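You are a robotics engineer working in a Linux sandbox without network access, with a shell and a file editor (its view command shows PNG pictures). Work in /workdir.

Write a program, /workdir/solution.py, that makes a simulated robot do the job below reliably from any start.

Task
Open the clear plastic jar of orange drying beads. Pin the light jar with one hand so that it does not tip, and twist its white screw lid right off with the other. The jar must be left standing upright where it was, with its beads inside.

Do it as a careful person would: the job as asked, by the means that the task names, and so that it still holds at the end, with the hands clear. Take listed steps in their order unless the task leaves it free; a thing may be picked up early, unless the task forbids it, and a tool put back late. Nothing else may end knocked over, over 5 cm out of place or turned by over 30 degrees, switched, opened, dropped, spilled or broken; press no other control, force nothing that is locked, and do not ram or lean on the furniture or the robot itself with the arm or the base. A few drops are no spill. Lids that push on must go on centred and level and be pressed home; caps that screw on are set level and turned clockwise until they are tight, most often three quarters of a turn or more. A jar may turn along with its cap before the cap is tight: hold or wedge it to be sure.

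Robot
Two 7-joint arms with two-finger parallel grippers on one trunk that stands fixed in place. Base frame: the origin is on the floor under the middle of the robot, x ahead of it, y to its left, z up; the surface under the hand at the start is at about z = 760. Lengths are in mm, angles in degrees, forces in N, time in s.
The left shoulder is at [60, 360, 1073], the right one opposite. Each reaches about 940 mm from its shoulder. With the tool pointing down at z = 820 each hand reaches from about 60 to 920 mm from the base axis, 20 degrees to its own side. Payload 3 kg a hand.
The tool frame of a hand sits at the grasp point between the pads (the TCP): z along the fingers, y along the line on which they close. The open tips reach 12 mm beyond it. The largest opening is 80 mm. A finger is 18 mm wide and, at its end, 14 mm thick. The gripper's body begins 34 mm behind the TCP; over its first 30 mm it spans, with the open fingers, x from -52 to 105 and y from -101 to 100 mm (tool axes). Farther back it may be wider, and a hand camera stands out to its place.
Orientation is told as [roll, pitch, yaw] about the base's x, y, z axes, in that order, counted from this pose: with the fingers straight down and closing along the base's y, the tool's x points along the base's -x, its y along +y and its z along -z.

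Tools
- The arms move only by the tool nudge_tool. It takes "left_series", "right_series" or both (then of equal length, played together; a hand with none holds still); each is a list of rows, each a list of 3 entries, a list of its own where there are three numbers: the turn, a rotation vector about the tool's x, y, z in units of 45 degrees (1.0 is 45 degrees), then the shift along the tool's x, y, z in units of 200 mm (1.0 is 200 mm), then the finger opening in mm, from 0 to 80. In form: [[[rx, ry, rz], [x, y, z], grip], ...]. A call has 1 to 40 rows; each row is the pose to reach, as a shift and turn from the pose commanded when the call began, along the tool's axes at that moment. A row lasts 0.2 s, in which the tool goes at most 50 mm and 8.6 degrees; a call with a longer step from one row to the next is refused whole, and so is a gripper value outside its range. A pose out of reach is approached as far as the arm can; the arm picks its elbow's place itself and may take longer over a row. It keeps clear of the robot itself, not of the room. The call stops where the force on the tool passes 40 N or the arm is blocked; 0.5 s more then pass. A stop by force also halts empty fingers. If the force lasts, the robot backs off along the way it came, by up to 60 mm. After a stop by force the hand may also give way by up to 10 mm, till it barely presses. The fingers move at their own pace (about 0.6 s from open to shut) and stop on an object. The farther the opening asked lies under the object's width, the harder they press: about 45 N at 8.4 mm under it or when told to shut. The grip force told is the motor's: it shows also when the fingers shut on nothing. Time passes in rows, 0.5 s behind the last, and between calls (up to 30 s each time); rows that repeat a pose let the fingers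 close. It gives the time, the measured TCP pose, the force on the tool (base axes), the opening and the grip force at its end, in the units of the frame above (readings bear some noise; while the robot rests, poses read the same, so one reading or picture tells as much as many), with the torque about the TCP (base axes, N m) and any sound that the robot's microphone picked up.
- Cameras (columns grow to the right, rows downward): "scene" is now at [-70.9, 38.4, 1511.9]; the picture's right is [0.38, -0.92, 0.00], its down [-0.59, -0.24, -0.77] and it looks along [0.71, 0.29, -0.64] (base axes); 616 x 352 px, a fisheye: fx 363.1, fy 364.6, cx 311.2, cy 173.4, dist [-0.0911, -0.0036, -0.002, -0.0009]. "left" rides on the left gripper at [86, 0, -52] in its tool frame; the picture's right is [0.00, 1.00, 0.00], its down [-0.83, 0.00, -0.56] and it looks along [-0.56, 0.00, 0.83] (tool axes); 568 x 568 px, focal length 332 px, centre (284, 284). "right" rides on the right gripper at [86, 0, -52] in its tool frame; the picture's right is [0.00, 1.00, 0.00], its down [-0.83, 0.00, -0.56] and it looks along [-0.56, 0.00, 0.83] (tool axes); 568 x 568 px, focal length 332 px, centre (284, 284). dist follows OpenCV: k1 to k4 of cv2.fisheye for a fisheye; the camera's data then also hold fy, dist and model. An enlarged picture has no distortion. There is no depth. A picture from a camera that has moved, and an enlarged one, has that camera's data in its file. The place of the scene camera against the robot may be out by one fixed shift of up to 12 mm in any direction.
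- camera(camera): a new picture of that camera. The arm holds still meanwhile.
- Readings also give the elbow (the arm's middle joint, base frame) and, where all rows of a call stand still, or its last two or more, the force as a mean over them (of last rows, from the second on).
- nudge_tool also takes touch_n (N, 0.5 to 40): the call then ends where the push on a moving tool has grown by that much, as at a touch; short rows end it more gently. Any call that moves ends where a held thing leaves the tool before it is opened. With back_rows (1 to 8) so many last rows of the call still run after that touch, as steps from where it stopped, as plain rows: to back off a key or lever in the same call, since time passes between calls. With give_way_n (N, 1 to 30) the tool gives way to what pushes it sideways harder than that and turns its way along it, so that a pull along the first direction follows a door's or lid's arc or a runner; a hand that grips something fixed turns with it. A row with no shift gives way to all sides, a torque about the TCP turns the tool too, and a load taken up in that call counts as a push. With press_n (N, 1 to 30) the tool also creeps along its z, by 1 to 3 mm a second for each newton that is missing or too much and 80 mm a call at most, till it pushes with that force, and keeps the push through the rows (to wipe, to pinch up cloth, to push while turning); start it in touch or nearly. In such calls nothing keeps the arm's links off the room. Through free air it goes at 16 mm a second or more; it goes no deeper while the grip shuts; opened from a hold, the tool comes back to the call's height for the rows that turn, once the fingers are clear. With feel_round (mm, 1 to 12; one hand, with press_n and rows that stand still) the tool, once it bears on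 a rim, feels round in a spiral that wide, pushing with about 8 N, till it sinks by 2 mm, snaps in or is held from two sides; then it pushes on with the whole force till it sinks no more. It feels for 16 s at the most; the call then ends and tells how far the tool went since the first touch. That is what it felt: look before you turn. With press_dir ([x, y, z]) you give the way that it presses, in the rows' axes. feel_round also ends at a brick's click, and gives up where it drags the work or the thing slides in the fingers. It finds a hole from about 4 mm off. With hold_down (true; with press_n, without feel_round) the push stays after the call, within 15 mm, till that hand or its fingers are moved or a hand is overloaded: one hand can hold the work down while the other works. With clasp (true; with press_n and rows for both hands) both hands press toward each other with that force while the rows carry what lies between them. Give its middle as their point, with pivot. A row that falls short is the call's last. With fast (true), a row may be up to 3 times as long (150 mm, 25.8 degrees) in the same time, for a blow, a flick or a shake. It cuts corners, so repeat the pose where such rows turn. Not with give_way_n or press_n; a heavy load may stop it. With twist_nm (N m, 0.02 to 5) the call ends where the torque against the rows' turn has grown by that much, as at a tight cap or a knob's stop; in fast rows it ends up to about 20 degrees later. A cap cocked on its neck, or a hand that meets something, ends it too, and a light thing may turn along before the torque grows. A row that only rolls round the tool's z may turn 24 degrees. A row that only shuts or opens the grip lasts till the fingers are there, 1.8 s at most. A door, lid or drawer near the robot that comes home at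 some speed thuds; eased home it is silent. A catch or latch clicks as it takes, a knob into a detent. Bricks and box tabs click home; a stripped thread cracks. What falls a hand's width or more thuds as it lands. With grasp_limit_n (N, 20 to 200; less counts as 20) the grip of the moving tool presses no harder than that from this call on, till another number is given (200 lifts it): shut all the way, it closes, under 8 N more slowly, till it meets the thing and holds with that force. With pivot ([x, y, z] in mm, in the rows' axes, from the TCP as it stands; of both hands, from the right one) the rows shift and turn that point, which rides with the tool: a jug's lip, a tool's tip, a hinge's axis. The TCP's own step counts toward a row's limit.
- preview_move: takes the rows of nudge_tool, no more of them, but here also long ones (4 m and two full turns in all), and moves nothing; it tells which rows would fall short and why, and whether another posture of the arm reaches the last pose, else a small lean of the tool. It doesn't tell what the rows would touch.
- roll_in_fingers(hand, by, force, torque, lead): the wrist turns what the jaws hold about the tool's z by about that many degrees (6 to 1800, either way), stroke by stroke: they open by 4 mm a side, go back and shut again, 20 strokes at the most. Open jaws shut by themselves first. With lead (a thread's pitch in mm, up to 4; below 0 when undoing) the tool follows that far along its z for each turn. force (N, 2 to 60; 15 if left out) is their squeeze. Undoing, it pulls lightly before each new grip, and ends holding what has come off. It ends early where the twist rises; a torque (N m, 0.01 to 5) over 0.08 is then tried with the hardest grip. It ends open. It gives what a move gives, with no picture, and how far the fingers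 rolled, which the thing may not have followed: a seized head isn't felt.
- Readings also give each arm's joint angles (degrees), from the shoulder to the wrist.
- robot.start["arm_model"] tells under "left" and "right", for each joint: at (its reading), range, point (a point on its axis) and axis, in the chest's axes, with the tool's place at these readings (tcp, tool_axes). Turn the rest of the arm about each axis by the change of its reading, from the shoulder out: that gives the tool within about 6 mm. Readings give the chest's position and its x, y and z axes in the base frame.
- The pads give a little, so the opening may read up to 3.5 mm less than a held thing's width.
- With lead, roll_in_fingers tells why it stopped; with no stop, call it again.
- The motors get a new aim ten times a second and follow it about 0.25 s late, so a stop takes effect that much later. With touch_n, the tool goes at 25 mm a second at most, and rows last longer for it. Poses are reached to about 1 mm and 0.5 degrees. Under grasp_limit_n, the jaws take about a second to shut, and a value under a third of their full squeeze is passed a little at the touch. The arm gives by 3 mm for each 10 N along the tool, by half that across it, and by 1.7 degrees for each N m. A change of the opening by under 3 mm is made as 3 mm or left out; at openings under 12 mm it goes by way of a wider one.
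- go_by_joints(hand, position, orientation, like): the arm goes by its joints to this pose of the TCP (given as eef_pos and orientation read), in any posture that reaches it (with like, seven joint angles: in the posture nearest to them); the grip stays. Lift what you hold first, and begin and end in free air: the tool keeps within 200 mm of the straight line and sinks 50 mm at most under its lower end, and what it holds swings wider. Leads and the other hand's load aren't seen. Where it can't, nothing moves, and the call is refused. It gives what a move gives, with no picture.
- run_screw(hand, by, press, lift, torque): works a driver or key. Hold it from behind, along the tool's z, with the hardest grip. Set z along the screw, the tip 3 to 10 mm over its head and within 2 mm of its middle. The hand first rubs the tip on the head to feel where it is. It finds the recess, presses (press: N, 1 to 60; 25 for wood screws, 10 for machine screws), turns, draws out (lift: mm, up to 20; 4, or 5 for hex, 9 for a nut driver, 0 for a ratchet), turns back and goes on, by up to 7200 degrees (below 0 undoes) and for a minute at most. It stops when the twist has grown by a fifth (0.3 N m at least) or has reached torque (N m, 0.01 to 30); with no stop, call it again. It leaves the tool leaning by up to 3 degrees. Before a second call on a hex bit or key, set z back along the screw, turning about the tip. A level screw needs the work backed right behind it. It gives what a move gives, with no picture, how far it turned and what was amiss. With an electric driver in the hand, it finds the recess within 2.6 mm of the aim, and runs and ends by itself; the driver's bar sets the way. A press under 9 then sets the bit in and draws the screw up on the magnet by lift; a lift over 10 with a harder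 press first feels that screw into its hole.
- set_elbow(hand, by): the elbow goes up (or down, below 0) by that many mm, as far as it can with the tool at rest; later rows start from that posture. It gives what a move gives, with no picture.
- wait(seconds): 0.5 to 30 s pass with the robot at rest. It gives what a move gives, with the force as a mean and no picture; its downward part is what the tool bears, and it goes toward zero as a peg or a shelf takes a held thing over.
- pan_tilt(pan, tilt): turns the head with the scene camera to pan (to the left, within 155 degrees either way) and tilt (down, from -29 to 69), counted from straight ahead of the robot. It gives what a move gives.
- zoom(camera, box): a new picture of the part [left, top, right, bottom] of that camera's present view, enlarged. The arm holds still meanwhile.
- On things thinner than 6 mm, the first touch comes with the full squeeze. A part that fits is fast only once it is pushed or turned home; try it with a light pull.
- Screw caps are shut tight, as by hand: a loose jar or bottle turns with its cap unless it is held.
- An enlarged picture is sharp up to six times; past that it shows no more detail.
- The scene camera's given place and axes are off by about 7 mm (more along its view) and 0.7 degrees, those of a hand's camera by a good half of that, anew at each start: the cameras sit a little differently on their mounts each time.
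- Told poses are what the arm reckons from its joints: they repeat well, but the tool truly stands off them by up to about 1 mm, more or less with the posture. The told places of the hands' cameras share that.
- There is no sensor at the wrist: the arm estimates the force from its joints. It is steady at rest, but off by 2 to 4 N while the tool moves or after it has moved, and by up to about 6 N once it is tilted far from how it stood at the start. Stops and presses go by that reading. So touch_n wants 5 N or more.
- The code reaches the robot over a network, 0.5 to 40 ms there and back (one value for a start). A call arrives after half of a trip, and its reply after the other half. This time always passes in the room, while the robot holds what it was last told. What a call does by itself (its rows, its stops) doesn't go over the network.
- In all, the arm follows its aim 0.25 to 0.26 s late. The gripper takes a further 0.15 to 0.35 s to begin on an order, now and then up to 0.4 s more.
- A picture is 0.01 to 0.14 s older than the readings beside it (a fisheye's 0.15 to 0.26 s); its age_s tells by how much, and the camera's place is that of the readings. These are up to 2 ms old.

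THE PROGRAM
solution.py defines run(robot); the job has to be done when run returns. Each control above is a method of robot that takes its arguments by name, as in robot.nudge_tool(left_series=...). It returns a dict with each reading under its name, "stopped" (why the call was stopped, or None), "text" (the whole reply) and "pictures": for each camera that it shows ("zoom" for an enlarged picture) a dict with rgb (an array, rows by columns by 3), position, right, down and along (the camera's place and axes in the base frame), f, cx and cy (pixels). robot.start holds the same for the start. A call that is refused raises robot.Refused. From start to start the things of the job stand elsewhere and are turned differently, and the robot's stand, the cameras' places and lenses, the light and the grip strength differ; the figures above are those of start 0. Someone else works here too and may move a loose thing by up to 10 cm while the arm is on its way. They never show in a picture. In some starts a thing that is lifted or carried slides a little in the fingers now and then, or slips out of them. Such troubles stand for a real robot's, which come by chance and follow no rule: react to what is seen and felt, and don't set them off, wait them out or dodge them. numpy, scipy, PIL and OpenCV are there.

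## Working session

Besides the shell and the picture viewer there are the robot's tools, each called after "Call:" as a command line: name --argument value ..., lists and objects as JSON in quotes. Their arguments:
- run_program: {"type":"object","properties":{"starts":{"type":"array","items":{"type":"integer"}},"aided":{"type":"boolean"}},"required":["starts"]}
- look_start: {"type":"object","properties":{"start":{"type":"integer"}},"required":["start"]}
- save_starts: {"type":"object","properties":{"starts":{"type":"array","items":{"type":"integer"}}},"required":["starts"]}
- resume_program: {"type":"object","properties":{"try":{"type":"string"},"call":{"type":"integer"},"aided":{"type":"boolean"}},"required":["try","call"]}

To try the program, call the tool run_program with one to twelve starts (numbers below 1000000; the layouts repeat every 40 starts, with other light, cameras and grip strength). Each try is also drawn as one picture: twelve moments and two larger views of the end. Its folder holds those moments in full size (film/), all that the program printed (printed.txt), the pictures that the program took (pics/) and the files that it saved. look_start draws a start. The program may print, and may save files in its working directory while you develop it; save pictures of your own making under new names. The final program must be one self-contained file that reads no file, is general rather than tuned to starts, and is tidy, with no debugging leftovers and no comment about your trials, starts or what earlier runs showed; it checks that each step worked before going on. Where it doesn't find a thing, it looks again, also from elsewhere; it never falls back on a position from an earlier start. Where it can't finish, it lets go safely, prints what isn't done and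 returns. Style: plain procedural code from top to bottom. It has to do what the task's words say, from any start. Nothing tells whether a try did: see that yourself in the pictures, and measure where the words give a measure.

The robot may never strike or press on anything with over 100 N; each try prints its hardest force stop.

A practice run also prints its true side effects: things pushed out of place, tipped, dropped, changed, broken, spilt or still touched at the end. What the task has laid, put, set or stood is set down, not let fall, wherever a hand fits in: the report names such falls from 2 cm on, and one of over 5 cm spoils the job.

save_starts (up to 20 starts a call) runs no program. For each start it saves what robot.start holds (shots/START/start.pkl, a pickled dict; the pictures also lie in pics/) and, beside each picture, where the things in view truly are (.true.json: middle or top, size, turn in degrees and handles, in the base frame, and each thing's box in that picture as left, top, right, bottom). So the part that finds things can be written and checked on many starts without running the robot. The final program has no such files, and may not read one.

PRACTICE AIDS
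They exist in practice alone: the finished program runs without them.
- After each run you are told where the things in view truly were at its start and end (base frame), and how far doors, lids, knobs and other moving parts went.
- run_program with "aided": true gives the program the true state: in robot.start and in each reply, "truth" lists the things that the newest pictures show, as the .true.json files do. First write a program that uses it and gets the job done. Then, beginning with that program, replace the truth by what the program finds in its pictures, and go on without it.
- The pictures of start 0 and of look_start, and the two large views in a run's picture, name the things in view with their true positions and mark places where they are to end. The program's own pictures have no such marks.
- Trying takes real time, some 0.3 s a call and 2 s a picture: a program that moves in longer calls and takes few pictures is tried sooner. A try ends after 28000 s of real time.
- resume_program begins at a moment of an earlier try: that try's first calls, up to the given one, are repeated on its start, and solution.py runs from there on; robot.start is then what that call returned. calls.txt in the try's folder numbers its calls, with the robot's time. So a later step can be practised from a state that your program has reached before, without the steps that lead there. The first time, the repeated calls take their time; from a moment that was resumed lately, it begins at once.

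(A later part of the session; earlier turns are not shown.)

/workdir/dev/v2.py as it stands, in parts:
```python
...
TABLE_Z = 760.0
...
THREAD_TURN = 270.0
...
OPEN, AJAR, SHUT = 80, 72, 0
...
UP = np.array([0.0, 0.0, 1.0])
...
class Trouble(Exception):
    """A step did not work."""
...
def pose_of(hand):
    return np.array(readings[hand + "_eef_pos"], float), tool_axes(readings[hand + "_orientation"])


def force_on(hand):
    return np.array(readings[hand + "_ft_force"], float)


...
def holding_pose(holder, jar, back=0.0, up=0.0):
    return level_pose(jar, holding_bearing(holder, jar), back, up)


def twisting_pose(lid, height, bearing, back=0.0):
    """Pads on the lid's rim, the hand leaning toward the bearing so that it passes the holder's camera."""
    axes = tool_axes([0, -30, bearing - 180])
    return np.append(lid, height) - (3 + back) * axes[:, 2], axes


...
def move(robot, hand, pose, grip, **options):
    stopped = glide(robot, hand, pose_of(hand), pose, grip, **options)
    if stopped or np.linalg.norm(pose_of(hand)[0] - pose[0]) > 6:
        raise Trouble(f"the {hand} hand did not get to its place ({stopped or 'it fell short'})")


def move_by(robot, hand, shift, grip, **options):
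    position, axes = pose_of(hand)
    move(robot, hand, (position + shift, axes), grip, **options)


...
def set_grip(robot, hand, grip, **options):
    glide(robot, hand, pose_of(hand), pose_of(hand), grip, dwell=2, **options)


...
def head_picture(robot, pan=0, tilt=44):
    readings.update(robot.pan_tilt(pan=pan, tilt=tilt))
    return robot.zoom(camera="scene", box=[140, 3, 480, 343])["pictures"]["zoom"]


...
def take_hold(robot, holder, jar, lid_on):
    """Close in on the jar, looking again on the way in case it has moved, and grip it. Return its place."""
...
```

```bash
cd /workdir; ls; ls runs | tail; wc solution.py; cat solution.py
```

```text
dev
pics
runs
shots
solution.py
start0
010_start47
010_start48
010_start52
010_start53
010_start54
010_start55
010_start56
010_start58
011_start65
012_start0
  568  3049 24898 solution.py
"""Open the jar of drying beads.

One hand pins the jar from the side. The other twists the lid off stroke by stroke and lays it on the bench.
If the two hands cannot both reach the jar, the holding hand brings it nearer first and stands it back afterwards.
Lengths are in mm, angles in degrees, forces in N. A bearing is a direction on the bench, anticlockwise from x.
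"""
import cv2
import numpy as np
from scipy import ndimage
from scipy.spatial.transform import Rotation

# The bench, the jar and its lid
TABLE_Z = 760.0
JAR_RADIUS = 34.0
LID_RADIUS = 28.75
LID_HEIGHT = 15.0
LID_TOP = TABLE_Z + 111.0
THREAD_TURN = 270.0
THREAD_RISE = 3.0

# The hands
SIDE = {"left": 1, "right": -1}
OTHER = {"left": "right", "right": "left"}
OPEN, AJAR, SHUT = 80, 72, 0
REACH = 700.0
HOLD_Z = TABLE_Z + 61.0
TWIST_Z = LID_TOP - 3.5
CLEAR_Z = TABLE_Z + 250.0
STROKE = 50.0
FAR_VIEW, NEAR_VIEW = (120, 115), (55, 50)
HOLDING_POSTURE = [-5, 25, 15, 120, 115, 75, 15]
PARKED_POSTURE = [5, -15, 0, 130, 0, 60, 0]

# Overhead maps of the bench
CELL = 2.0
XS, YS = np.arange(400, 1000, CELL), np.arange(-440, 440, CELL)

UP = np.array([0.0, 0.0, 1.0])
FINGERS_DOWN = np.diag([-1.0, 1.0, -1.0])

readings = {}


class Trouble(Exception):
    """A step did not work."""


# ---------------------------------------------------------------- poses, as (position, tool axes)

def tool_axes(orientation):
    return Rotation.from_euler("xyz", orientation, degrees=True).as_matrix() @ FINGERS_DOWN


def pose_of(hand):
    return np.array(readings[hand + "_eef_pos"], float), tool_axes(readings[hand + "_orientation"])


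def force_on(hand):
    return np.array(readings[hand + "_ft_force"], float)


def parked_pose(hand):
    return np.array([470.0, 400.0 * SIDE[hand], CLEAR_Z + 60]), FINGERS_DOWN


def is_parked(hand):
    return np.linalg.norm(pose_of(hand)[0] - parked_pose(hand)[0]) < 10


def is_level(hand):
    return pose_of(hand)[1][2, 2] > -0.5


def in_reach(hand, pose, spare=0.0):
    """Whether the wrist, 207 mm behind the TCP and 88 mm off its axis, is near enough to the shoulder."""
    position, axes = pose
    arm = position - 207 * axes[:, 2] - [60, 360 * SIDE[hand], 1073]
    across = arm - (arm @ axes[:, 2]) * axes[:, 2]
    return np.linalg.norm(arm - 88 * across / np.linalg.norm(across)) <= REACH - spare


def level_pose(jar, bearing, back=0.0, up=0.0):
    """Fingers level round the jar's body, camera on top, the hand lying toward the bearing."""
    axes = tool_axes([0, 88, bearing])
    return np.append(jar, HOLD_Z + up) - (5 + back) * axes[:, 2], axes


def holding_bearing(holder, jar):
    """Swung out to the holder's own side as far as it reaches, which leaves room for the other hand."""
    side = SIDE[holder]
    to_shoulder = np.degrees(np.arctan2(360 - side * jar[1], 60 - jar[0])) % 360
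    bearings = side * (to_shoulder - np.arange(35, -1, -5))
    return next((bearing for bearing in bearings if in_reach(holder, level_pose(jar, bearing))), bearings[-1])


def holding_pose(holder, jar, back=0.0, up=0.0):
    return level_pose(jar, holding_bearing(holder, jar), back, up)


def twisting_pose(lid, height, bearing, back=0.0):
    """Pads on the lid's rim, the hand leaning toward the bearing so that it passes the holder's camera."""
    axes = tool_axes([0, -30, bearing - 180])
    return np.append(lid, height) - (3 + back) * axes[:, 2], axes


def stroke_ends(holder, jar):
    """First and last bearing of an anticlockwise stroke: across from the holder, on the robot's side."""
    return np.sort(holding_bearing(holder, jar) + 180 - SIDE[holder] * np.array([2, 2 + STROKE]))


# ---------------------------------------------------------------- moves

def glide(robot, hand, start, end, grip, step=35.0, dwell=0, **options):
    """Go straight from the commanded pose `start` to `end`. Return why the call stopped, or None."""
    shift = start[1].T @ (end[0] - start[0])
    turn = Rotation.from_matrix(start[1].T @ end[1]).as_rotvec(degrees=True)
    count = int(np.ceil(max(1, min(36, np.linalg.norm(shift) / step), np.linalg.norm(turn) / 8)))
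    shares = np.minimum(np.arange(1, count + dwell + 1) / count, 1)
    rows = [[(share * turn / 45).tolist(), (share * shift / 200).tolist(), grip] for share in shares]
    readings.update(robot.nudge_tool(**{hand + "_series": rows}, **options))
    return readings["stopped"]


def move(robot, hand, pose, grip, **options):
    stopped = glide(robot, hand, pose_of(hand), pose, grip, **options)
    if stopped or np.linalg.norm(pose_of(hand)[0] - pose[0]) > 6:
        raise Trouble(f"the {hand} hand did not get to its place ({stopped or 'it fell short'})")


def move_by(robot, hand, shift, grip, **options):
    position, axes = pose_of(hand)
    move(robot, hand, (position + shift, axes), grip, **options)


def swing_to(robot, hand, pose, posture):
    orientation = Rotation.from_matrix(pose[1] @ FINGERS_DOWN).as_euler("xyz", degrees=True)
    readings.update(robot.go_by_joints(hand=hand, position=pose[0].tolist(), orientation=orientation.tolist(),
                                       like=posture))
    if readings["stopped"]:
        raise Trouble(f"the {hand} arm did not get to its place ({readings['stopped']})")


def set_grip(robot, hand, grip, **options):
    glide(robot, hand, pose_of(hand), pose_of(hand), grip, dwell=2, **options)


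def holds(hand, radius):
    return abs(readings[hand + "_grip_width"] - (2 * radius - 1)) < 3.5 and readings[hand + "_finger_force"] > 8


def set_down(robot, hand):
    """Lower what the hand holds till it touches, at most to the bench. Return whether it touched."""
    position, axes = pose_of(hand)
    lowest = min(position[2], HOLD_Z - 1 if is_level(hand) else TABLE_Z + 6)
    return bool(glide(robot, hand, (position, axes), (np.append(position[:2], lowest), axes), SHUT, step=2, touch_n=6))


def withdraw(robot, hand):
    """Open the hand, draw it back and up, and park it."""
    if is_parked(hand):
        return
    if readings[hand + "_grip_width"] < OPEN - 2:
        set_grip(robot, hand, OPEN)
    if pose_of(hand)[0][2] < LID_TOP + 40:
        move_by(robot, hand, 35 * UP - 60 * pose_of(hand)[1][:, 2], OPEN, step=15)
    if pose_of(hand)[0][2] < CLEAR_Z:
        move_by(robot, hand, (CLEAR_Z - pose_of(hand)[0][2]) * UP, OPEN)
    if is_level(hand):
        swing_to(robot, hand, parked_pose(hand), PARKED_POSTURE)
    else:
        move(robot, hand, parked_pose(hand), OPEN)


def let_go(robot):
    """Set down whatever is held and park both hands, the one at the lid first."""
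    for hand in sorted(SIDE, key=is_level):
        try:
            if holds(hand, JAR_RADIUS) or holds(hand, LID_RADIUS):
                set_down(robot, hand)
            withdraw(robot, hand)
        except (Trouble, robot.Refused) as trouble:
            print(f"The {hand} hand could not be parked: {trouble}.")


# ---------------------------------------------------------------- pictures

def grid(*axes):
    return np.stack(np.meshgrid(*axes, indexing="ij"), axis=-1)


def directions(bearings):
    angles = np.radians(bearings)
    return np.column_stack([np.cos(angles), np.sin(angles), np.zeros(len(angles))])


def log_colours(picture):
    return np.log(cv2.GaussianBlur(picture["rgb"].astype(np.float32), (0, 0), 0.8) + 12.0)


def sample(image, picture, points):
    """The image's values where these points of the room appear in the picture; NaN outside it."""
    rays = points - picture["position"]
    depth = np.maximum(rays @ picture["along"], 1.0)
    maps = [picture["f"] * (rays @ picture[axis]) / depth + picture[centre] - 0.5
            for axis, centre in (("right", "cx"), ("down", "cy"))]
    values = cv2.remap(image, *[m.astype(np.float32).reshape(len(m), -1) for m in maps],
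                       cv2.INTER_LINEAR, borderValue=(np.nan,) * 3)
    return values.reshape(depth.shape + image.shape[2:])


def overhead(image, picture, height):
    return sample(image, picture, grid(XS, YS, [height])[:, :, 0])


def against_wood(picture):
    """Log colours counted from the bench's own, which takes out the light and the camera's cast."""
    colours = log_colours(picture)
    return colours - np.nanmedian(overhead(colours, picture, TABLE_Z)[(XS > 560) & (XS < 800)], axis=(0, 1))


def redness(picture):
    """From 0 for the bench's wood to 1 for the orange of the beads."""
    colours = against_wood(picture)
    return np.clip((colours[..., 0] - colours[..., 1]) / 0.12, 0, 1)


def head_picture(robot, pan=0, tilt=44):
    readings.update(robot.pan_tilt(pan=pan, tilt=tilt))
    return robot.zoom(camera="scene", box=[140, 3, 480, 343])["pictures"]["zoom"]


def hand_picture(robot, hand):
    """A picture from the open hand, the camera's place corrected by where the seams of the finger pads appear."""
    picture = robot.camera(camera=hand)["pictures"][hand]
    tcp, axes = pose_of(hand)
    seam = np.vstack([np.linspace([9, 48.9, -5], [9, 48.9, 8], 10), np.linspace([8, 48, -6], [-7.5, 48, -6], 10)])
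    seams = np.vstack([seam, seam * [1, -1, 1]])
    outward = np.sign(seams) * [0, 0.6, 0]
    grey = log_colours(picture).mean(axis=2)
    best = np.zeros(3)
    for reach, step in ((12, 0.8), (1.2, 0.2)):
        steps = np.arange(-reach, reach + step / 2, step)
        shifts = (best + grid(steps, steps, steps)).reshape(-1, 1, 3)
        finger = sample(grey, picture, tcp + (seams + outward - shifts) @ axes.T)
        pad = sample(grey, picture, tcp + (seams - outward - shifts) @ axes.T)
        best = shifts[np.nan_to_num(np.tanh(finger - pad)).mean(axis=1).argmax(), 0]
    return dict(picture, position=picture["position"] + axes @ best)


def white_discs(picture, height):
    """Level, even, pale discs of the lid's size at this height, as (score from 0 to 1, place)."""
    view = np.nan_to_num(overhead(against_wood(picture), picture, height))
    pale = np.clip((view[..., 2] - view[..., 0]) / 0.25, 0, 1) * np.clip((view[..., 2] + 0.2) / 0.3, 0, 1)
    width = 2 * int((LID_RADIUS - 5) / CELL) + 1
    disc = cv2.getStructuringElement(cv2.MORPH_ELLIPSE, (width, width)).astype(np.float32)
    disc /= disc.sum()
    variance = np.maximum(cv2.filter2D(view ** 2, -1, disc) - cv2.filter2D(view, -1, disc) ** 2, 0).sum(axis=2)
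    rim = []
    for direction in directions(np.arange(0, 360, 15))[:, :2]:
        inner, outer = (np.roll(view, np.round(-radius * direction / CELL).astype(int), axis=(0, 1))
                        for radius in (LID_RADIUS - 3.5, LID_RADIUS + 3.5))
        rim.append(np.tanh(np.linalg.norm(inner - outer, axis=2) / 0.4))
    score = np.mean(rim, axis=0) * cv2.filter2D(pale, -1, disc) ** 2 * np.exp(-variance / 0.25 ** 2)
    peaks = np.argwhere((score == ndimage.maximum_filter(score, 15)) & (score > 0.25))
    return [(score[i, j], np.array([XS[i], YS[j]])) for i, j in peaks]


def best_place(candidates, least):
    score, place = max(candidates, key=lambda candidate: candidate[0], default=(0, None))
    return place if score > least else None


def find_shut_jar(picture):
    """Roughly where a white lid stands over orange beads, or None."""
    red = redness(picture)
    patch = grid(np.linspace(-18, 18, 25), np.linspace(6, 22, 12))
    candidates = []
    for score, place in white_discs(picture, LID_TOP):
        toward = np.append(picture["position"][:2] - place, 0)
        toward /= np.linalg.norm(toward)
        foot = np.append(place, TABLE_Z) + 24 * toward + patch @ np.array([np.cross(toward, UP), UP])
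        candidates.append((score * np.mean(sample(red, picture, foot) > 0.5), place))
    return best_place(candidates, 0.25)


def find_loose_lid(picture):
    return best_place(white_discs(picture, TABLE_Z + LID_HEIGHT), 0.78)


def locate_by_lid(picture):
    """The shut jar's middle to about a millimetre, from the rim of its lid, or None."""
    place = find_shut_jar(picture)
    if place is None:
        return None
    colours = log_colours(picture)
    ring = directions(np.arange(0, 360, 7.5))
    centre = np.append(place, LID_TOP)
    ray = (centre - picture["position"]) / np.linalg.norm(centre - picture["position"])
    for reach, depth, step, gap in ((5, 12, 1.0, 1.2), (1.5, 3, 0.25, 0.5)):
        steps = np.arange(-reach, reach + step / 2, step)
        offsets = grid(steps, steps, np.arange(-depth, depth + step, 2 * step)).reshape(-1, 1, 3)
        centres = centre + offsets @ np.array([[1, 0, 0], [0, 1, 0], ray])
        inner = sample(colours, picture, centres + (LID_RADIUS - gap) * ring)
        outer = sample(colours, picture, centres + (LID_RADIUS + gap) * ring)
        contrast = np.nan_to_num(np.tanh(np.linalg.norm(inner - outer, axis=-1) / 0.5)).mean(axis=1)
        centre = centres[contrast.argmax(), 0]
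    return centre[:2]


def locate_by_beads(picture, guess):
    """The middle of an upright jar near the guess, from the outline of the beads in its foot, or None."""
    red = redness(picture)
    toward = picture["position"][:2] - guess
    arc = directions(np.degrees(np.arctan2(toward[1], toward[0])) + np.linspace(-90, 90, 25))
    inside = np.vstack([(JAR_RADIUS - 6) * arc + height * UP for height in (5, 10, 15)])
    outside = np.vstack([(JAR_RADIUS + offset) * arc for offset in (-1, 2)])
    steps = np.arange(-60, 61)
    centres = (np.append(guess, TABLE_Z) + grid(steps, steps, [0])).reshape(-1, 1, 3)
    beads, wood = (np.nan_to_num(sample(red, picture, centres + points)).mean(axis=1) for points in (inside, outside))
    return best_place(zip(beads - wood, centres[:, 0, :2]), 0.25)


def search(robot, find):
    """Look with the head at several angles, then with each hand from its side of the bench."""
    for pan, tilt in ((0, 44), (15, 38), (-15, 38)):
        place = find(head_picture(robot, pan, tilt))
        if place is not None:
            return place
    for hand in SIDE:
        swing_to(robot, hand, holding_pose(hand, (XS.mean(), YS.mean()), back=260, up=200), HOLDING_POSTURE)
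        place = find(hand_picture(robot, hand))
        withdraw(robot, hand)
        if place is not None:
            return place
    return None


def map_bench(picture, jar):
    """The x of the bench's front edge, and a map of the distance from anything on the bench but the jar."""
    view = overhead(against_wood(picture), picture, TABLE_Z)
    light = view.mean(axis=2)
    rise = np.nan_to_num(ndimage.gaussian_filter1d(np.nanmedian(light, axis=1), 2, order=1))
    edge = XS[np.argmax(np.where(XS < jar[0], rise, 0))]
    bare = np.linalg.norm(view - light[..., None], axis=2) < 0.15
    bare[XS < edge + 20] = True
    camera = picture["position"]
    for height in np.linspace(TABLE_Z, LID_TOP, 8):
        behind_jar = camera[:2] + (jar - camera[:2]) * (camera[2] - TABLE_Z) / (camera[2] - height)
        bare |= np.linalg.norm(grid(XS, YS) - behind_jar, axis=2) < JAR_RADIUS + 14
    return edge, CELL * ndimage.distance_transform_edt(~ndimage.binary_opening(~bare, iterations=2))


# ---------------------------------------------------------------- plans

def room_at(room, place):
    return ndimage.map_coordinates(room, (place - [XS[0], YS[0]])[:, None] / CELL, order=1)[0]


def both_reach(holder, jar, spare=0.0):
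    return in_reach(holder, holding_pose(holder, jar)) and all(
        in_reach(OTHER[holder], twisting_pose(jar, TWIST_Z, bearing), spare) for bearing in stroke_ends(holder, jar))


def choose_holder(jar, room):
    """The nearer hand, unless the farther one has room to hold the jar and so spares moving it."""
    near = "left" if jar[1] > 0 else "right"
    if not both_reach(near, jar, 10) and both_reach(OTHER[near], jar, 10) and room_at(room, jar) > 150:
        return OTHER[near]
    return near


def work_place(holder, jar, edge, room):
    """The nearest bare place where both hands reach the jar."""
    shifts = grid(np.arange(-300, 1, 10), np.arange(-200, 201, 10)).reshape(-1, 2)
    for place in jar + shifts[np.argsort(np.linalg.norm(shifts, axis=1))]:
        if place[0] > edge + 70 and room_at(room, place) > 80 and both_reach(holder, place, 10):
            return place
    raise Trouble("there is no bare place where both hands reach the jar")


def lid_places(twister, jar, home, edge, room):
    """Bare places for the lid on the twisting hand's side, out of the jar's way home; the best first."""
    side = SIDE[twister]
    beside = side * max(side * jar[1], side * home[1])
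    places = grid(jar[0] + np.arange(-180, 181, 20), beside + side * np.arange(120, 261, 20)).reshape(-1, 2)
    margins = np.array([min(1.5 * (place[0] - edge), room_at(room, place), room_at(room, place + [0, 90 * side]), 150)
                        * in_reach(twister, twisting_pose(place, TABLE_Z, 90 * side), 10) for place in places])
    if margins.max() < 70:
        raise Trouble("there is no bare place for the lid")
    order = np.argsort(0.2 * np.linalg.norm(places - jar, axis=1) - margins)
    return places[order][margins[order] >= 70]


# ---------------------------------------------------------------- steps

def take_hold(robot, holder, jar, lid_on):
    """Close in on the jar, looking again on the way in case it has moved, and grip it. Return its place."""
    if is_parked(holder):
        swing_to(robot, holder, holding_pose(holder, jar, back=130, up=190), HOLDING_POSTURE)
    view = FAR_VIEW
    for _ in range(8):
        move(robot, holder, holding_pose(holder, jar, *view), OPEN, step=25)
        picture = hand_picture(robot, holder)
        seen = locate_by_lid(picture) if lid_on else locate_by_beads(picture, jar)
        if seen is None:
            raise Trouble("the jar is not where it was seen")
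        jar, miss = seen, np.linalg.norm(seen - jar)
        if view == NEAR_VIEW and miss < 10:
            break
        if view == NEAR_VIEW:
            move_by(robot, holder, (FAR_VIEW[1] - NEAR_VIEW[1]) * UP, OPEN)
        view = NEAR_VIEW if view == FAR_VIEW and miss < 40 else FAR_VIEW
    else:
        raise Trouble("the jar does not stay in one place")
    move(robot, holder, holding_pose(holder, jar), OPEN, step=10, touch_n=10)
    set_grip(robot, holder, SHUT, grasp_limit_n=50)
    if not holds(holder, JAR_RADIUS):
        raise Trouble("the jar is not between the fingers")
    position, axes = pose_of(holder)
    return jar + axes[:2, 1] * ((position[:2] - jar) @ axes[:2, 1])


def carry_jar(robot, job, place):
    """Carry the held jar just clear of the bench, stand it at the place and open the hand."""
    holder = job["holder"]
    try:
        move_by(robot, holder, 5 * UP, SHUT, step=3)
        move(robot, holder, holding_pose(holder, place, up=5), SHUT, step=10)
        set_down(robot, holder)
    finally:
        position, axes = pose_of(holder)
        job["jar"] = (position + 5 * axes[:, 2])[:2]
    if not holds(holder, JAR_RADIUS):
        raise Trouble("the jar slipped from the fingers")
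    set_grip(robot, holder, OPEN)


def twist_loose(robot, holder, jar):
    """Turn the lid stroke by stroke till a short lift no longer pulls on the jar. The hand ends holding the lid."""
    twister = OTHER[holder]
    first, last = stroke_ends(holder, jar)
    lid, height = jar, TWIST_Z
    move(robot, twister, twisting_pose(lid, height, (first + last) / 2, back=110), OPEN)
    move(robot, twister, twisting_pose(lid, height, (first + last) / 2), OPEN, step=10, touch_n=12)
    for turned in np.arange(STROKE, 4 * THREAD_TURN, STROKE):
        move(robot, twister, twisting_pose(lid, height, first), AJAR, dwell=3)
        start, unloaded = pose_of(twister), force_on(holder)
        set_grip(robot, twister, SHUT, grasp_limit_n=35 if turned < 1.5 * THREAD_TURN else 50)
        if not (holds(twister, LID_RADIUS) and holds(holder, JAR_RADIUS)):
            raise Trouble("the hands do not have both the lid and the jar")
        height = TWIST_Z + THREAD_RISE * min(1, turned / THREAD_TURN)
        end = twisting_pose(lid, height, last)
        if glide(robot, twister, start, end, SHUT, dwell=2):
            raise Trouble(f"the twist was stopped ({readings['stopped']})")
        side_load = (force_on(holder) - unloaded)[:2]
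        if turned > THREAD_TURN:
            lifted = twisting_pose(lid, height + 7, last)
            if glide(robot, twister, end, lifted, SHUT, step=2.5, dwell=3):
                raise Trouble(f"the lift was stopped ({readings['stopped']})")
            if (force_on(holder) - unloaded)[2] < 4:
                return
            glide(robot, twister, lifted, end, SHUT, step=2.5)
        set_grip(robot, twister, AJAR)
        lid = lid - 0.15 * side_load  # a stroke that is off the jar's axis pushes the holder aside
    raise Trouble("the lid does not come loose")


def lay_lid_down(robot, twister, places):
    """Lift the loose lid off the neck, carry it aside and lower it onto the bench."""
    bearing = 90 * SIDE[twister]
    move_by(robot, twister, 14 * UP, SHUT, step=4, touch_n=10)
    carrying_z = TWIST_Z + THREAD_RISE + 21
    while len(places):
        place = places[0]
        move(robot, twister, twisting_pose(place, carrying_z, bearing), SHUT, step=20)
        move(robot, twister, twisting_pose(place, TABLE_Z + 40, bearing), SHUT, step=20)
        touched = set_down(robot, twister)
        if not holds(twister, LID_RADIUS):
            raise Trouble("the lid slipped from the fingers")
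        if touched and pose_of(twister)[0][2] < TABLE_Z + 27:
            return
        move(robot, twister, twisting_pose(place, carrying_z, bearing), SHUT, step=20)
        places = places[np.linalg.norm(places - place, axis=1) > 60]
    raise Trouble("the lid did not meet the bare bench")


def open_jar(robot, job):
    """Pin the jar, twist its lid off and lay the lid aside. The holder keeps its grip."""
    jar = search(robot, find_shut_jar)
    if jar is None and job["unscrewed"]:
        return
    if jar is None:
        raise Trouble("the jar is not to be seen")
    edge, room = map_bench(head_picture(robot), jar)
    if not job["brought_nearer"]:
        job["holder"] = choose_holder(jar, room)
    holder, twister = job["holder"], OTHER[job["holder"]]
    job["jar"] = take_hold(robot, holder, jar, lid_on=True)
    if not job["brought_nearer"]:
        job["home"] = job["jar"]
    if not both_reach(holder, job["jar"]):
        job["brought_nearer"] = True
        carry_jar(robot, job, work_place(holder, job["jar"], edge, room))
        job["jar"] = take_hold(robot, holder, job["jar"], lid_on=True)
    places = lid_places(twister, job["jar"], job["home"], edge, room)
    twist_loose(robot, holder, job["jar"])
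    job["unscrewed"] = True
    lay_lid_down(robot, twister, places)
    withdraw(robot, twister)


def leave_jar(robot, job):
    """Leave the jar where it stood, and see that it is upright there with its beads."""
    holder, home = job["holder"], job["home"]
    if np.linalg.norm(job["jar"] - home) > 5:
        if not holds(holder, JAR_RADIUS):
            take_hold(robot, holder, job["jar"], lid_on=False)
        carry_jar(robot, job, home)
    elif is_parked(holder):
        swing_to(robot, holder, holding_pose(holder, home, back=130, up=190), HOLDING_POSTURE)
    else:
        set_grip(robot, holder, OPEN)
    move(robot, holder, holding_pose(holder, home, *FAR_VIEW), OPEN, step=15)
    seen = locate_by_beads(hand_picture(robot, holder), home)
    if seen is None:
        raise Trouble("the jar is not to be seen upright at its place")
    if np.linalg.norm(seen - home) > 18:
        job["jar"] = seen
        raise Trouble("the jar stands off its place")
    withdraw(robot, holder)


def check_lid(robot, job):
    if find_shut_jar(head_picture(robot)) is not None:
        raise Trouble("the lid is still on the jar")
    if search(robot, find_loose_lid) is None:
        raise Trouble("the lid is not to be seen on the bench")


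def attempt(robot, step, job, tries):
    """Do a step; after any trouble let go of everything and begin it again. Return whether it worked."""
    for _ in range(tries):
        try:
            step(robot, job)
            return True
        except (Trouble, robot.Refused) as trouble:
            print(f"Letting go: {trouble}.")
            let_go(robot)
    return False


def run(robot):
    readings.update(robot.start)
    job = {"holder": None, "home": None, "jar": None, "brought_nearer": False, "unscrewed": False}
    let_go(robot)

    opened = attempt(robot, open_jar, job, tries=5)
    at_home = job["home"] is None or attempt(robot, leave_jar, job, tries=4)
    lid_aside = opened and attempt(robot, check_lid, job, tries=1)

    if not opened:
        print("Not done: the lid is not off the jar.")
    elif not lid_aside:
        print("Not done: the lid does not lie on the bench.")
    if not at_home:
        print("Not done: the jar does not stand upright where it was.")
    if lid_aside and at_home:
        print("Done: the open jar stands where it was, and its lid lies on the bench.")
```

Call:
run_program --starts '[133,81,85,86,97,80]'

```text
start 133: the program ran to its end; ended at 104 s after 57 calls; force stops 0; side effects: none; picture: runs/013_start133/film.png
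truly, at the start (base frame, mm): desiccant jar middle [698.0, -22.0, 814.0], turned -164.0 degrees; lid middle [698.0, -22.0, 864.0], turned -164.0 degrees; dryer start key middle [902.0, 257.0, 793.0], slid to -0.0 (shut 0.0, open 2.0); dryer dial middle [897.0, 309.0, 793.0], turned to 0.0 degrees (shut 0.0, open 120.0); test cube middle [910.0, 158.0, 770.0], turned -39.0 degrees; test cube middle [910.0, 110.0, 770.0], turned -56.0 degrees; printed bracket middle [895.0, 40.0, 778.0], turned -66.0 degrees; failed print middle [975.0, 160.0, 767.0], turned -90.0 degrees; printer start button middle [979.0, -300.0, 869.0], slid to -0.0 (shut 0.0, open 2.0); menu knob middle [979.0, -300.0, 865.0], turned to 0.0 degrees (shut 0.0, open 280.0); dryer lid middle [1052.0, 290.0, 949.0], turned to -0.0 degrees (shut 0.0, open 128.0); front left levelling wheel middle [990.0, -363.0, 875.0], turned to 0.0 degrees (shut -1080.0, open 1080.0); spool scale tare button middle [894.0, 430.0, 779.0], slid to -0.0 (shut 0.0, open 2.0); filament dryer middle [1041.0, 290.0, 821.0], turned -90.0 degrees; failed print middle [990.0, 95.0, 767.0], turned -90.0 degrees; left print head middle [1020.0, -250.0, 980.0], slid to 0.0 (shut 0.0, open 290.0)
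truly, at the end (base frame, mm): desiccant jar middle [698.0, -22.0, 814.0], turned -164.0 degrees
truly, parts that move: dryer start key slides from 0 (shut) to 2 (open) mm: -0 at the start, -0 to -0 on the way, -0 at the end; dryer dial turns from 0 (shut) to 120 (open) degrees: 0 at the start, 0 to 0 on the way, 0 at the end; printer start button slides from 0 (shut) to 2 (open) mm: -0 at the start, -0 to -0 on the way, -0 at the end; menu knob turns from 0 (shut) to 280 (open) degrees: 0 at the start, 0 to 0 on the way, 0 at the end; dryer lid turns from 0 (shut) to 128 (open) degrees: -0 at the start, -0 to -0 on the way, -0 at the end; front left levelling wheel turns from -1080 (shut) to 1080 (open) degrees: 0 at the start, 0 to 0 on the way, 0 at the end; spool scale tare button slides from 0 (shut) to 2 (open) mm: -0 at the start, -0 to -0 on the way, -0 at the end; left print head slides from 0 (shut) to 290 (open) mm: 0 at the start, 0 to 0 on the way, 0 at the end
Done: the open jar stands where it was, and its lid lies on the bench.

start 81: the program ran to its end; ended at 125 s after 69 calls; force stops 0; side effects: none; picture: runs/013_start81/film.png
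truly, at the start (base frame, mm): desiccant jar middle [810.0, -58.0, 814.0], turned -40.0 degrees; lid middle [810.0, -58.0, 864.0], turned -40.0 degrees
truly, at the end (base frame, mm): desiccant jar middle [810.0, -59.0, 814.0], turned -48.0 degrees
truly, parts that move: left hot end fan turns from 0 (shut) to 360 (open) degrees: 0 at the start, 0 to 0 on the way, 0 at the end; left print head slides from 0 (shut) to 290 (open) mm: 0 at the start, 0 to 0 on the way, 0 at the end; white feed release lever turns from 0 (shut) to 18 (open) degrees: -0 at the start, -0 to -0 on the way, -0 at the end; white feed tension screw turns from -1440 (shut) to 1080 (open) degrees: 0 at the start, 0 to 0 on the way, 0 at the end; printer start button slides from 0 (shut) to 2 (open) mm: -0 at the start, -0 to -0 on the way, -0 at the end; menu knob turns from 0 (shut) to 280 (open) degrees: 0 at the start, 0 to 0 on the way, 0 at the end; front left levelling wheel turns from -1080 (shut) to 1080 (open) degrees: 0 at the start, 0 to 0 on the way, 0 at the end; light bar switch turns from -13 (shut) to 13 (open) degrees: 13 at the start, 13 to 13 on the way, 13 at the end
Done: the open jar stands where it was, and its lid lies on the bench.

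start 85: the program ran to its end; ended at 102 s after 56 calls; force stops 0; side effects: none; picture: runs/013_start85/film.png
truly, at the start (base frame, mm): desiccant jar middle [654.0, 177.0, 814.0], turned 34.0 degrees; lid middle [654.0, 177.0, 864.0], turned 34.0 degrees; left hot end fan middle [926.0, -200.0, 970.0], turned to 0.0 degrees (shut 0.0, open 360.0); left print head middle [970.0, -200.0, 980.0], slid to 0.0 (shut 0.0, open 290.0); dryer dial middle [847.0, 359.0, 793.0], turned to 0.0 degrees (shut 0.0, open 120.0); dryer start key middle [852.0, 307.0, 793.0], slid to -0.0 (shut 0.0, open 2.0); spool scale tare button middle [844.0, 480.0, 779.0], slid to -0.0 (shut 0.0, open 2.0); printer start button middle [929.0, -250.0, 869.0], slid to -0.0 (shut 0.0, open 2.0); menu knob middle [929.0, -250.0, 865.0], turned to 0.0 degrees (shut 0.0, open 280.0)
truly, at the end (base frame, mm): desiccant jar middle [653.0, 177.0, 814.0], turned 34.0 degrees; lid middle [651.0, 297.0, 767.0], turned -66.0 degrees
truly, parts that move: left hot end fan turns from 0 (shut) to 360 (open) degrees: 0 at the start, 0 to 0 on the way, 0 at the end; left print head slides from 0 (shut) to 290 (open) mm: 0 at the start, 0 to 0 on the way, 0 at the end; dryer dial turns from 0 (shut) to 120 (open) degrees: 0 at the start, 0 to 0 on the way, 0 at the end; dryer start key slides from 0 (shut) to 2 (open) mm: -0 at the start, -0 to -0 on the way, -0 at the end; spool scale tare button slides from 0 (shut) to 2 (open) mm: -0 at the start, -0 to -0 on the way, -0 at the end; printer start button slides from 0 (shut) to 2 (open) mm: -0 at the start, -0 to -0 on the way, -0 at the end; menu knob turns from 0 (shut) to 280 (open) degrees: 0 at the start, 0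 to 0 on the way, 0 at the end; white feed tension screw turns from -1440 (shut) to 1080 (open) degrees: 0 at the start, 0 to 0 on the way, 0 at the end
Done: the open jar stands where it was, and its lid lies on the bench.

start 86: the program ran to its end; ended at 124 s after 69 calls; force stops 0; side effects: none; picture: runs/013_start86/film.png
truly, at the start (base frame, mm): desiccant jar middle [800.0, 3.0, 814.0], turned 56.0 degrees; lid middle [800.0, 3.0, 864.0], turned 56.0 degrees; dryer start key middle [852.0, 307.0, 793.0], slid to -0.0 (shut 0.0, open 2.0); dryer dial middle [847.0, 359.0, 793.0], turned to 0.0 degrees (shut 0.0, open 120.0); test cube middle [860.0, 208.0, 770.0], turned -39.0 degrees; test cube middle [860.0, 160.0, 770.0], turned -56.0 degrees; printed bracket middle [845.0, 90.0, 778.0], turned -66.0 degrees; dryer lid middle [1002.0, 340.0, 949.0], turned to -0.0 degrees (shut 0.0, open 128.0); failed print middle [925.0, 210.0, 767.0], turned -90.0 degrees
truly, at the end (base frame, mm): desiccant jar middle [800.0, 6.0, 814.0], turned 56.0 degrees; lid middle [650.0, 135.0, 767.0], turned -28.0 degrees
truly, parts that move: dryer start key slides from 0 (shut) to 2 (open) mm: -0 at the start, -0 to -0 on the way, -0 at the end; dryer dial turns from 0 (shut) to 120 (open) degrees: 0 at the start, 0 to 0 on the way, 0 at the end; dryer lid turns from 0 (shut) to 128 (open) degrees: -0 at the start, -0 to -0 on the way, -0 at the end; left hot end fan turns from 0 (shut) to 360 (open) degrees: 0 at the start, 0 to 0 on the way, 0 at the end; white feed tension screw turns from -1440 (shut) to 1080 (open) degrees: 0 at the start, 0 to 0 on the way, 0 at the end; white feed release lever turns from 0 (shut) to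 18 (open) degrees: -0 at the start, -0 to -0 on the way, -0 at the end; left print head slides from 0 (shut) to 290 (open) mm: 0 at the start, 0 to 0 on the way, 0 at the end; printer start button slides from 0 (shut) to 2 (open) mm: -0 at the start, -0 to -0 on the way, -0 at the end
Done: the open jar stands where it was, and its lid lies on the bench.

start 97: the program ran to its end; ended at 102 s after 56 calls; force stops 0; side effects: none; picture: runs/013_start97/film.png
truly, at the start (base frame, mm): desiccant jar middle [741.0, -130.0, 814.0], turned 102.0 degrees; lid middle [741.0, -130.0, 864.0], turned 102.0 degrees
truly, at the end (base frame, mm): desiccant jar middle [740.0, -130.0, 814.0], turned 102.0 degrees; lid middle [723.0, -249.0, 767.0], turned 22.0 degrees; dryer dial middle [797.0, 359.0, 793.0], turned to 0.0 degrees (shut 0.0, open 120.0); dryer start key middle [802.0, 307.0, 793.0], slid to -0.0 (shut 0.0, open 2.0); spool scale tare button middle [794.0, 480.0, 779.0], slid to -0.0 (shut 0.0, open 2.0)
truly, parts that move: dryer dial turns from 0 (shut) to 120 (open) degrees: 0 at the start, 0 to 0 on the way, 0 at the end; spool scale tare button slides from 0 (shut) to 2 (open) mm: -0 at the start, -0 to -0 on the way, -0 at the end; dryer start key slides from 0 (shut) to 2 (open) mm: -0 at the start, -0 to -0 on the way, -0 at the end; left hot end fan turns from 0 (shut) to 360 (open) degrees: 0 at the start, 0 to 0 on the way, 0 at the end; white feed tension screw turns from -1440 (shut) to 1080 (open) degrees: 0 at the start, 0 to 0 on the way, 0 at the end; white feed release lever turns from 0 (shut) to 18 (open) degrees: -0 at the start, -0 to -0 on the way, -0 at the end; left print head slides from 0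 (shut) to 290 (open) mm: 0 at the start, 0 to 0 on the way, 0 at the end; printer start button slides from 0 (shut) to 2 (open) mm: -0 at the start, -0 to -0 on the way, -0 at the end
Done: the open jar stands where it was, and its lid lies on the bench.

start 80: the program ran to its end; ended at 104 s after 56 calls; force stops 0; side effects: none; picture: runs/013_start80/film.png
truly, at the start (base frame, mm): desiccant jar middle [585.0, 2.0, 814.0], turned -20.0 degrees; lid middle [585.0, 2.0, 864.0], turned -20.0 degrees; left hot end fan middle [926.0, -200.0, 970.0], turned to 0.0 degrees (shut 0.0, open 360.0); left print head middle [970.0, -200.0, 980.0], slid to 0.0 (shut 0.0, open 290.0); dryer start key middle [852.0, 307.0, 793.0], slid to -0.0 (shut 0.0, open 2.0); dryer dial middle [847.0, 359.0, 793.0], turned to 0.0 degrees (shut 0.0, open 120.0); printer start button middle [929.0, -250.0, 869.0], slid to -0.0 (shut 0.0, open 2.0); menu knob middle [929.0, -250.0, 865.0], turned to 0.0 degrees (shut 0.0, open 280.0); front left levelling wheel middle [940.0, -313.0, 875.0], turned to 0.0 degrees (shut -1080.0, open 1080.0); dryer lid middle [1002.0, 340.0, 949.0], turned to -0.0 degrees (shut 0.0, open 128.0); test cube middle [860.0, 208.0, 770.0], turned -39.0 degrees; spool scale tare button middle [844.0, 480.0, 779.0], slid to -0.0 (shut 0.0, open 2.0); test cube middle [860.0, 160.0, 770.0], turned -56.0 degrees; light bar switch middle [942.0, -232.0, 803.0], turned to 13.0 degrees (shut -13.0, open 13.0); printed bracket middle [845.0, 90.0, 778.0], turned -66.0 degrees
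truly, at the end (base frame, mm): desiccant jar middle [584.0, 2.0, 814.0], turned -20.0 degrees; lid middle [623.0, 122.0, 767.0], turned -113.0 degrees
truly, parts that move: left hot end fan turns from 0 (shut) to 360 (open) degrees: 0 at the start, 0 to 0 on the way, 0 at the end; left print head slides from 0 (shut) to 290 (open) mm: 0 at the start, 0 to 0 on the way, 0 at the end; dryer start key slides from 0 (shut) to 2 (open) mm: -0 at the start, -0 to -0 on the way, -0 at the end; dryer dial turns from 0 (shut) to 120 (open) degrees: 0 at the start, 0 to 0 on the way, 0 at the end; printer start button slides from 0 (shut) to 2 (open) mm: -0 at the start, -0 to -0 on the way, -0 at the end; menu knob turns from 0 (shut) to 280 (open) degrees: 0 at the start, 0 to 0 on the way, 0 at the end; front left levelling wheel turns from -1080 (shut) to 1080 (open) degrees: 0 at the start, 0 to 0 on the way, 0 at the end; dryer lid turns from 0 (shut) to 128 (open) degrees: -0 at the start, -0 to -0 on the way, -0 at the end
Done: the open jar stands where it was, and its lid lies on the bench.
```

View /workdir/runs/013_start81/film.png

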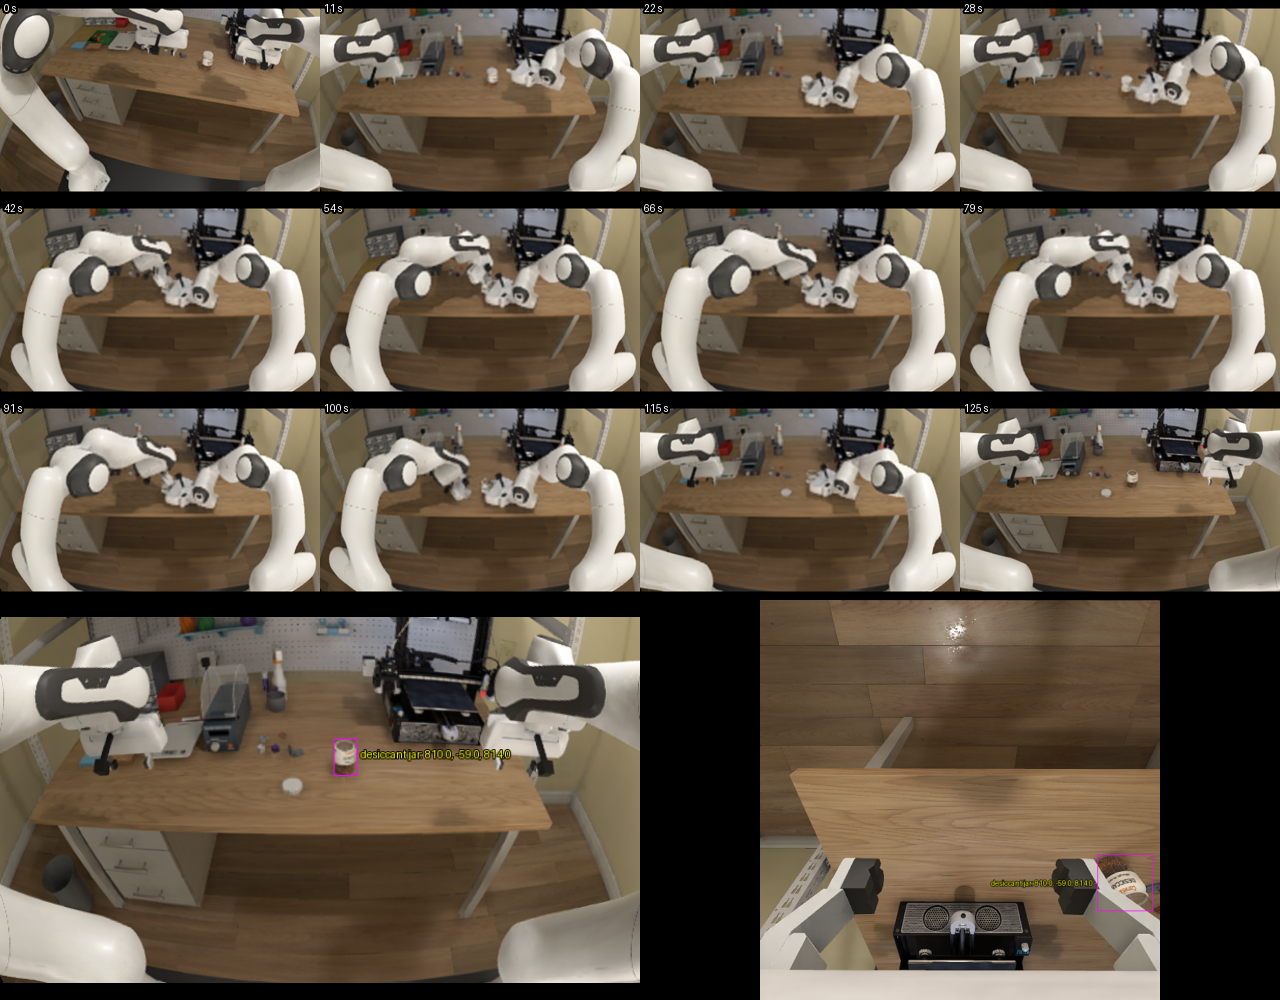

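```bash
cd /workdir; cat runs/013_start81/calls.txt | cut -c1-170; ls runs/013_start81 runs/013_start81/pics; cat dev/mont.py
```

```text
1 2.1 s nudge_tool
2 4.0 s nudge_tool
3 5.2 s pan_tilt
4 5.2 s zoom
5 6.4 s pan_tilt
6 6.4 s zoom
7 9.9 s go_by_joints
8 11.3 s nudge_tool
9 11.3 s camera
10 12.9 s nudge_tool
11 12.9 s camera
12 16.8 s nudge_tool
13 18.3 s nudge_tool
14 19.3 s nudge_tool
15 22.1 s nudge_tool
16 23.2 s nudge_tool
17 24.6 s nudge_tool
18 26.5 s nudge_tool
19 26.5 s camera
20 28.1 s nudge_tool
21 28.1 s camera
22 32.0 s nudge_tool
23 34.0 s nudge_tool
24 37.5 s nudge_tool
25 42.4 s nudge_tool
26 44.3 s nudge_tool
27 45.9 s nudge_tool
28 48.2 s nudge_tool
29 49.7 s nudge_tool
30 52.2 s nudge_tool
31 54.3 s nudge_tool
32 56.6 s nudge_tool
33 57.9 s nudge_tool
34 60.5 s nudge_tool
35 62.5 s nudge_tool
36 64.8 s nudge_tool
37 66.2 s nudge_tool
38 68.7 s nudge_tool
39 70.9 s nudge_tool
40 73.3 s nudge_tool
41 74.8 s nudge_tool
42 77.3 s nudge_tool
43 78.8 s nudge_tool
44 81.2 s nudge_tool
45 82.7 s nudge_tool
46 85.2 s nudge_tool
47 87.3 s nudge_tool
48 89.6 s nudge_tool
49 91.3 s nudge_tool
50 92.7 s nudge_tool
51 94.7 s nudge_tool
52 96.3 s nudge_tool
53 100.3 s nudge_tool
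54 101.8 s nudge_tool
55 103.8 s nudge_tool
56 105.5 s nudge_tool
57 108.4 s nudge_tool
58 109.3 s nudge_tool
59 112.2 s nudge_tool
60 113.5 s nudge_tool
61 115.0 s nudge_tool
62 117.9 s nudge_tool
63 117.9 s camera
64 119.3 s nudge_tool
65 122.7 s go_by_joints
66 123.7 s pan_tilt
67 123.7 s zoom
68 124.9 s pan_tilt
69 124.9 s zoom
runs/013_start81:
calls.txt
film
film.png
pics
printed.txt
solution.py

runs/013_start81/pics:
000_left.json
000_left.png
000_right.json
000_right.png
000_scene.json
000_scene.png
005_zoom.json
005_zoom.png
007_zoom.json
007_zoom.png
011_right.json
011_right.png
013_right.json
013_right.png
023_right.json
023_right.png
026_right.json
026_right.png
081_right.json
081_right.png
086_zoom.json
086_zoom.png
088_zoom.json
088_zoom.png
import cv2,sys,numpy as np
out,cols,size=sys.argv[1],int(sys.argv[2]),int(sys.argv[3])
ims=[]
for f in sys.argv[4:]:
    im=cv2.imread(f); s=size/max(im.shape[:2]); im=cv2.resize(im,None,fx=s,fy=s,interpolation=cv2.INTER_AREA if s<1 else cv2.INTER_CUBIC)
    c=np.zeros((size,size,3),np.uint8); c[:im.shape[0],:im.shape[1]]=im[:size,:size]
    cv2.putText(c,'/'.join(f.split('/')[-3::2]),(4,14),0,0.45,(0,255,255),1); ims.append(c)
while len(ims)%cols: ims.append(ims[0]*0)
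cv2.imwrite(out,np.vstack([np.hstack(ims[i:i+cols]) for i in range(0,len(ims),cols)]))
```

```bash
cd /workdir; cat > dev/inject.py <<'EOF'
"""dev only: write solution.py = base + an injected fault"""
import sys
base, name = sys.argv[1], sys.argv[2]
s = open(base).read()
def rep(a, b):
    global s
    assert s.count(a) == 1, (a, s.count(a))
    s = s.replace(a, b)
rep("readings = {}\n", "readings = {}\nFAULT = {'n': 0}\ndef once(k):\n    FAULT[k] = FAULT.get(k, 0) + 1\n    return FAULT[k]\n")
if name == "pull":
    rep("        if turned > THREAD_TURN:\n", "        if turned > 90:\n")
    rep("            if (force_on(holder) - unloaded)[2] < 4:\n",
        "            print('pull', turned, np.round(force_on(holder) - unloaded, 1), np.round(force_on(twister), 1), np.round(pose_of(twister)[0] - lifted[0], 1))\n            if (force_on(holder) - unloaded)[2] < 4:\n")
elif name == "liddrop":
    rep("        move(robot, twister, twisting_pose(place, TABLE_Z + 40, bearing), SHUT, step=20)\n",
        "        if once('d') == 1: set_grip(robot, twister, 66); set_grip(robot, twister, SHUT)\n        move(robot, twister, twisting_pose(place, TABLE_Z + 40, bearing), SHUT, step=20)\n")
elif name == "lidback":
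    rep("    carrying_z = ", "    if once('d') == 1: set_grip(robot, twister, 66); move_by(robot, twister, 8 * UP, 66); set_grip(robot, twister, SHUT)\n    carrying_z = ")
elif name in ("jarshut", "jaropen"):
    k = 1 if name == "jarshut" else 2
    rep("        move(robot, holder, holding_pose(holder, place, up=5), SHUT, step=10)\n",
        "        if once('d') == %d:\n            move(robot, holder, holding_pose(holder, (place + job['jar']) / 2, up=5), SHUT, step=10)\n            set_grip(robot, holder, OPEN)\n            raise Trouble('INJECTED drop')\n        move(robot, holder, holding_pose(holder, place, up=5), SHUT, step=10)\n" % k)
elif name == "moved":
    rep("    job[\"jar\"] = take_hold(robot, holder, jar, lid_on=True)\n    if not job", "    job[\"jar\"] = take_hold(robot, holder, jar + (once('d') == 1) * np.array(%s), lid_on=True)\n    if not job" % sys.argv[3])
elif name == "blind":
    rep("        place = find(head_picture(robot, pan, tilt))\n", "        place = None\n")
open("/workdir/solution.py", "w").write(s)
EOF
python3 dev/inject.py dev/v2.py pull && diff dev/v2.py solution.py
```

```text
41a42,45
> FAULT = {'n': 0}
> def once(k):
>     FAULT[k] = FAULT.get(k, 0) + 1
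>     return FAULT[k]
456c460
<         if turned > THREAD_TURN:
---
>         if turned > 90:
459a464
>             print('pull', turned, np.round(force_on(holder) - unloaded, 1), np.round(force_on(twister), 1), np.round(pose_of(twister)[0] - lifted[0], 1))
```

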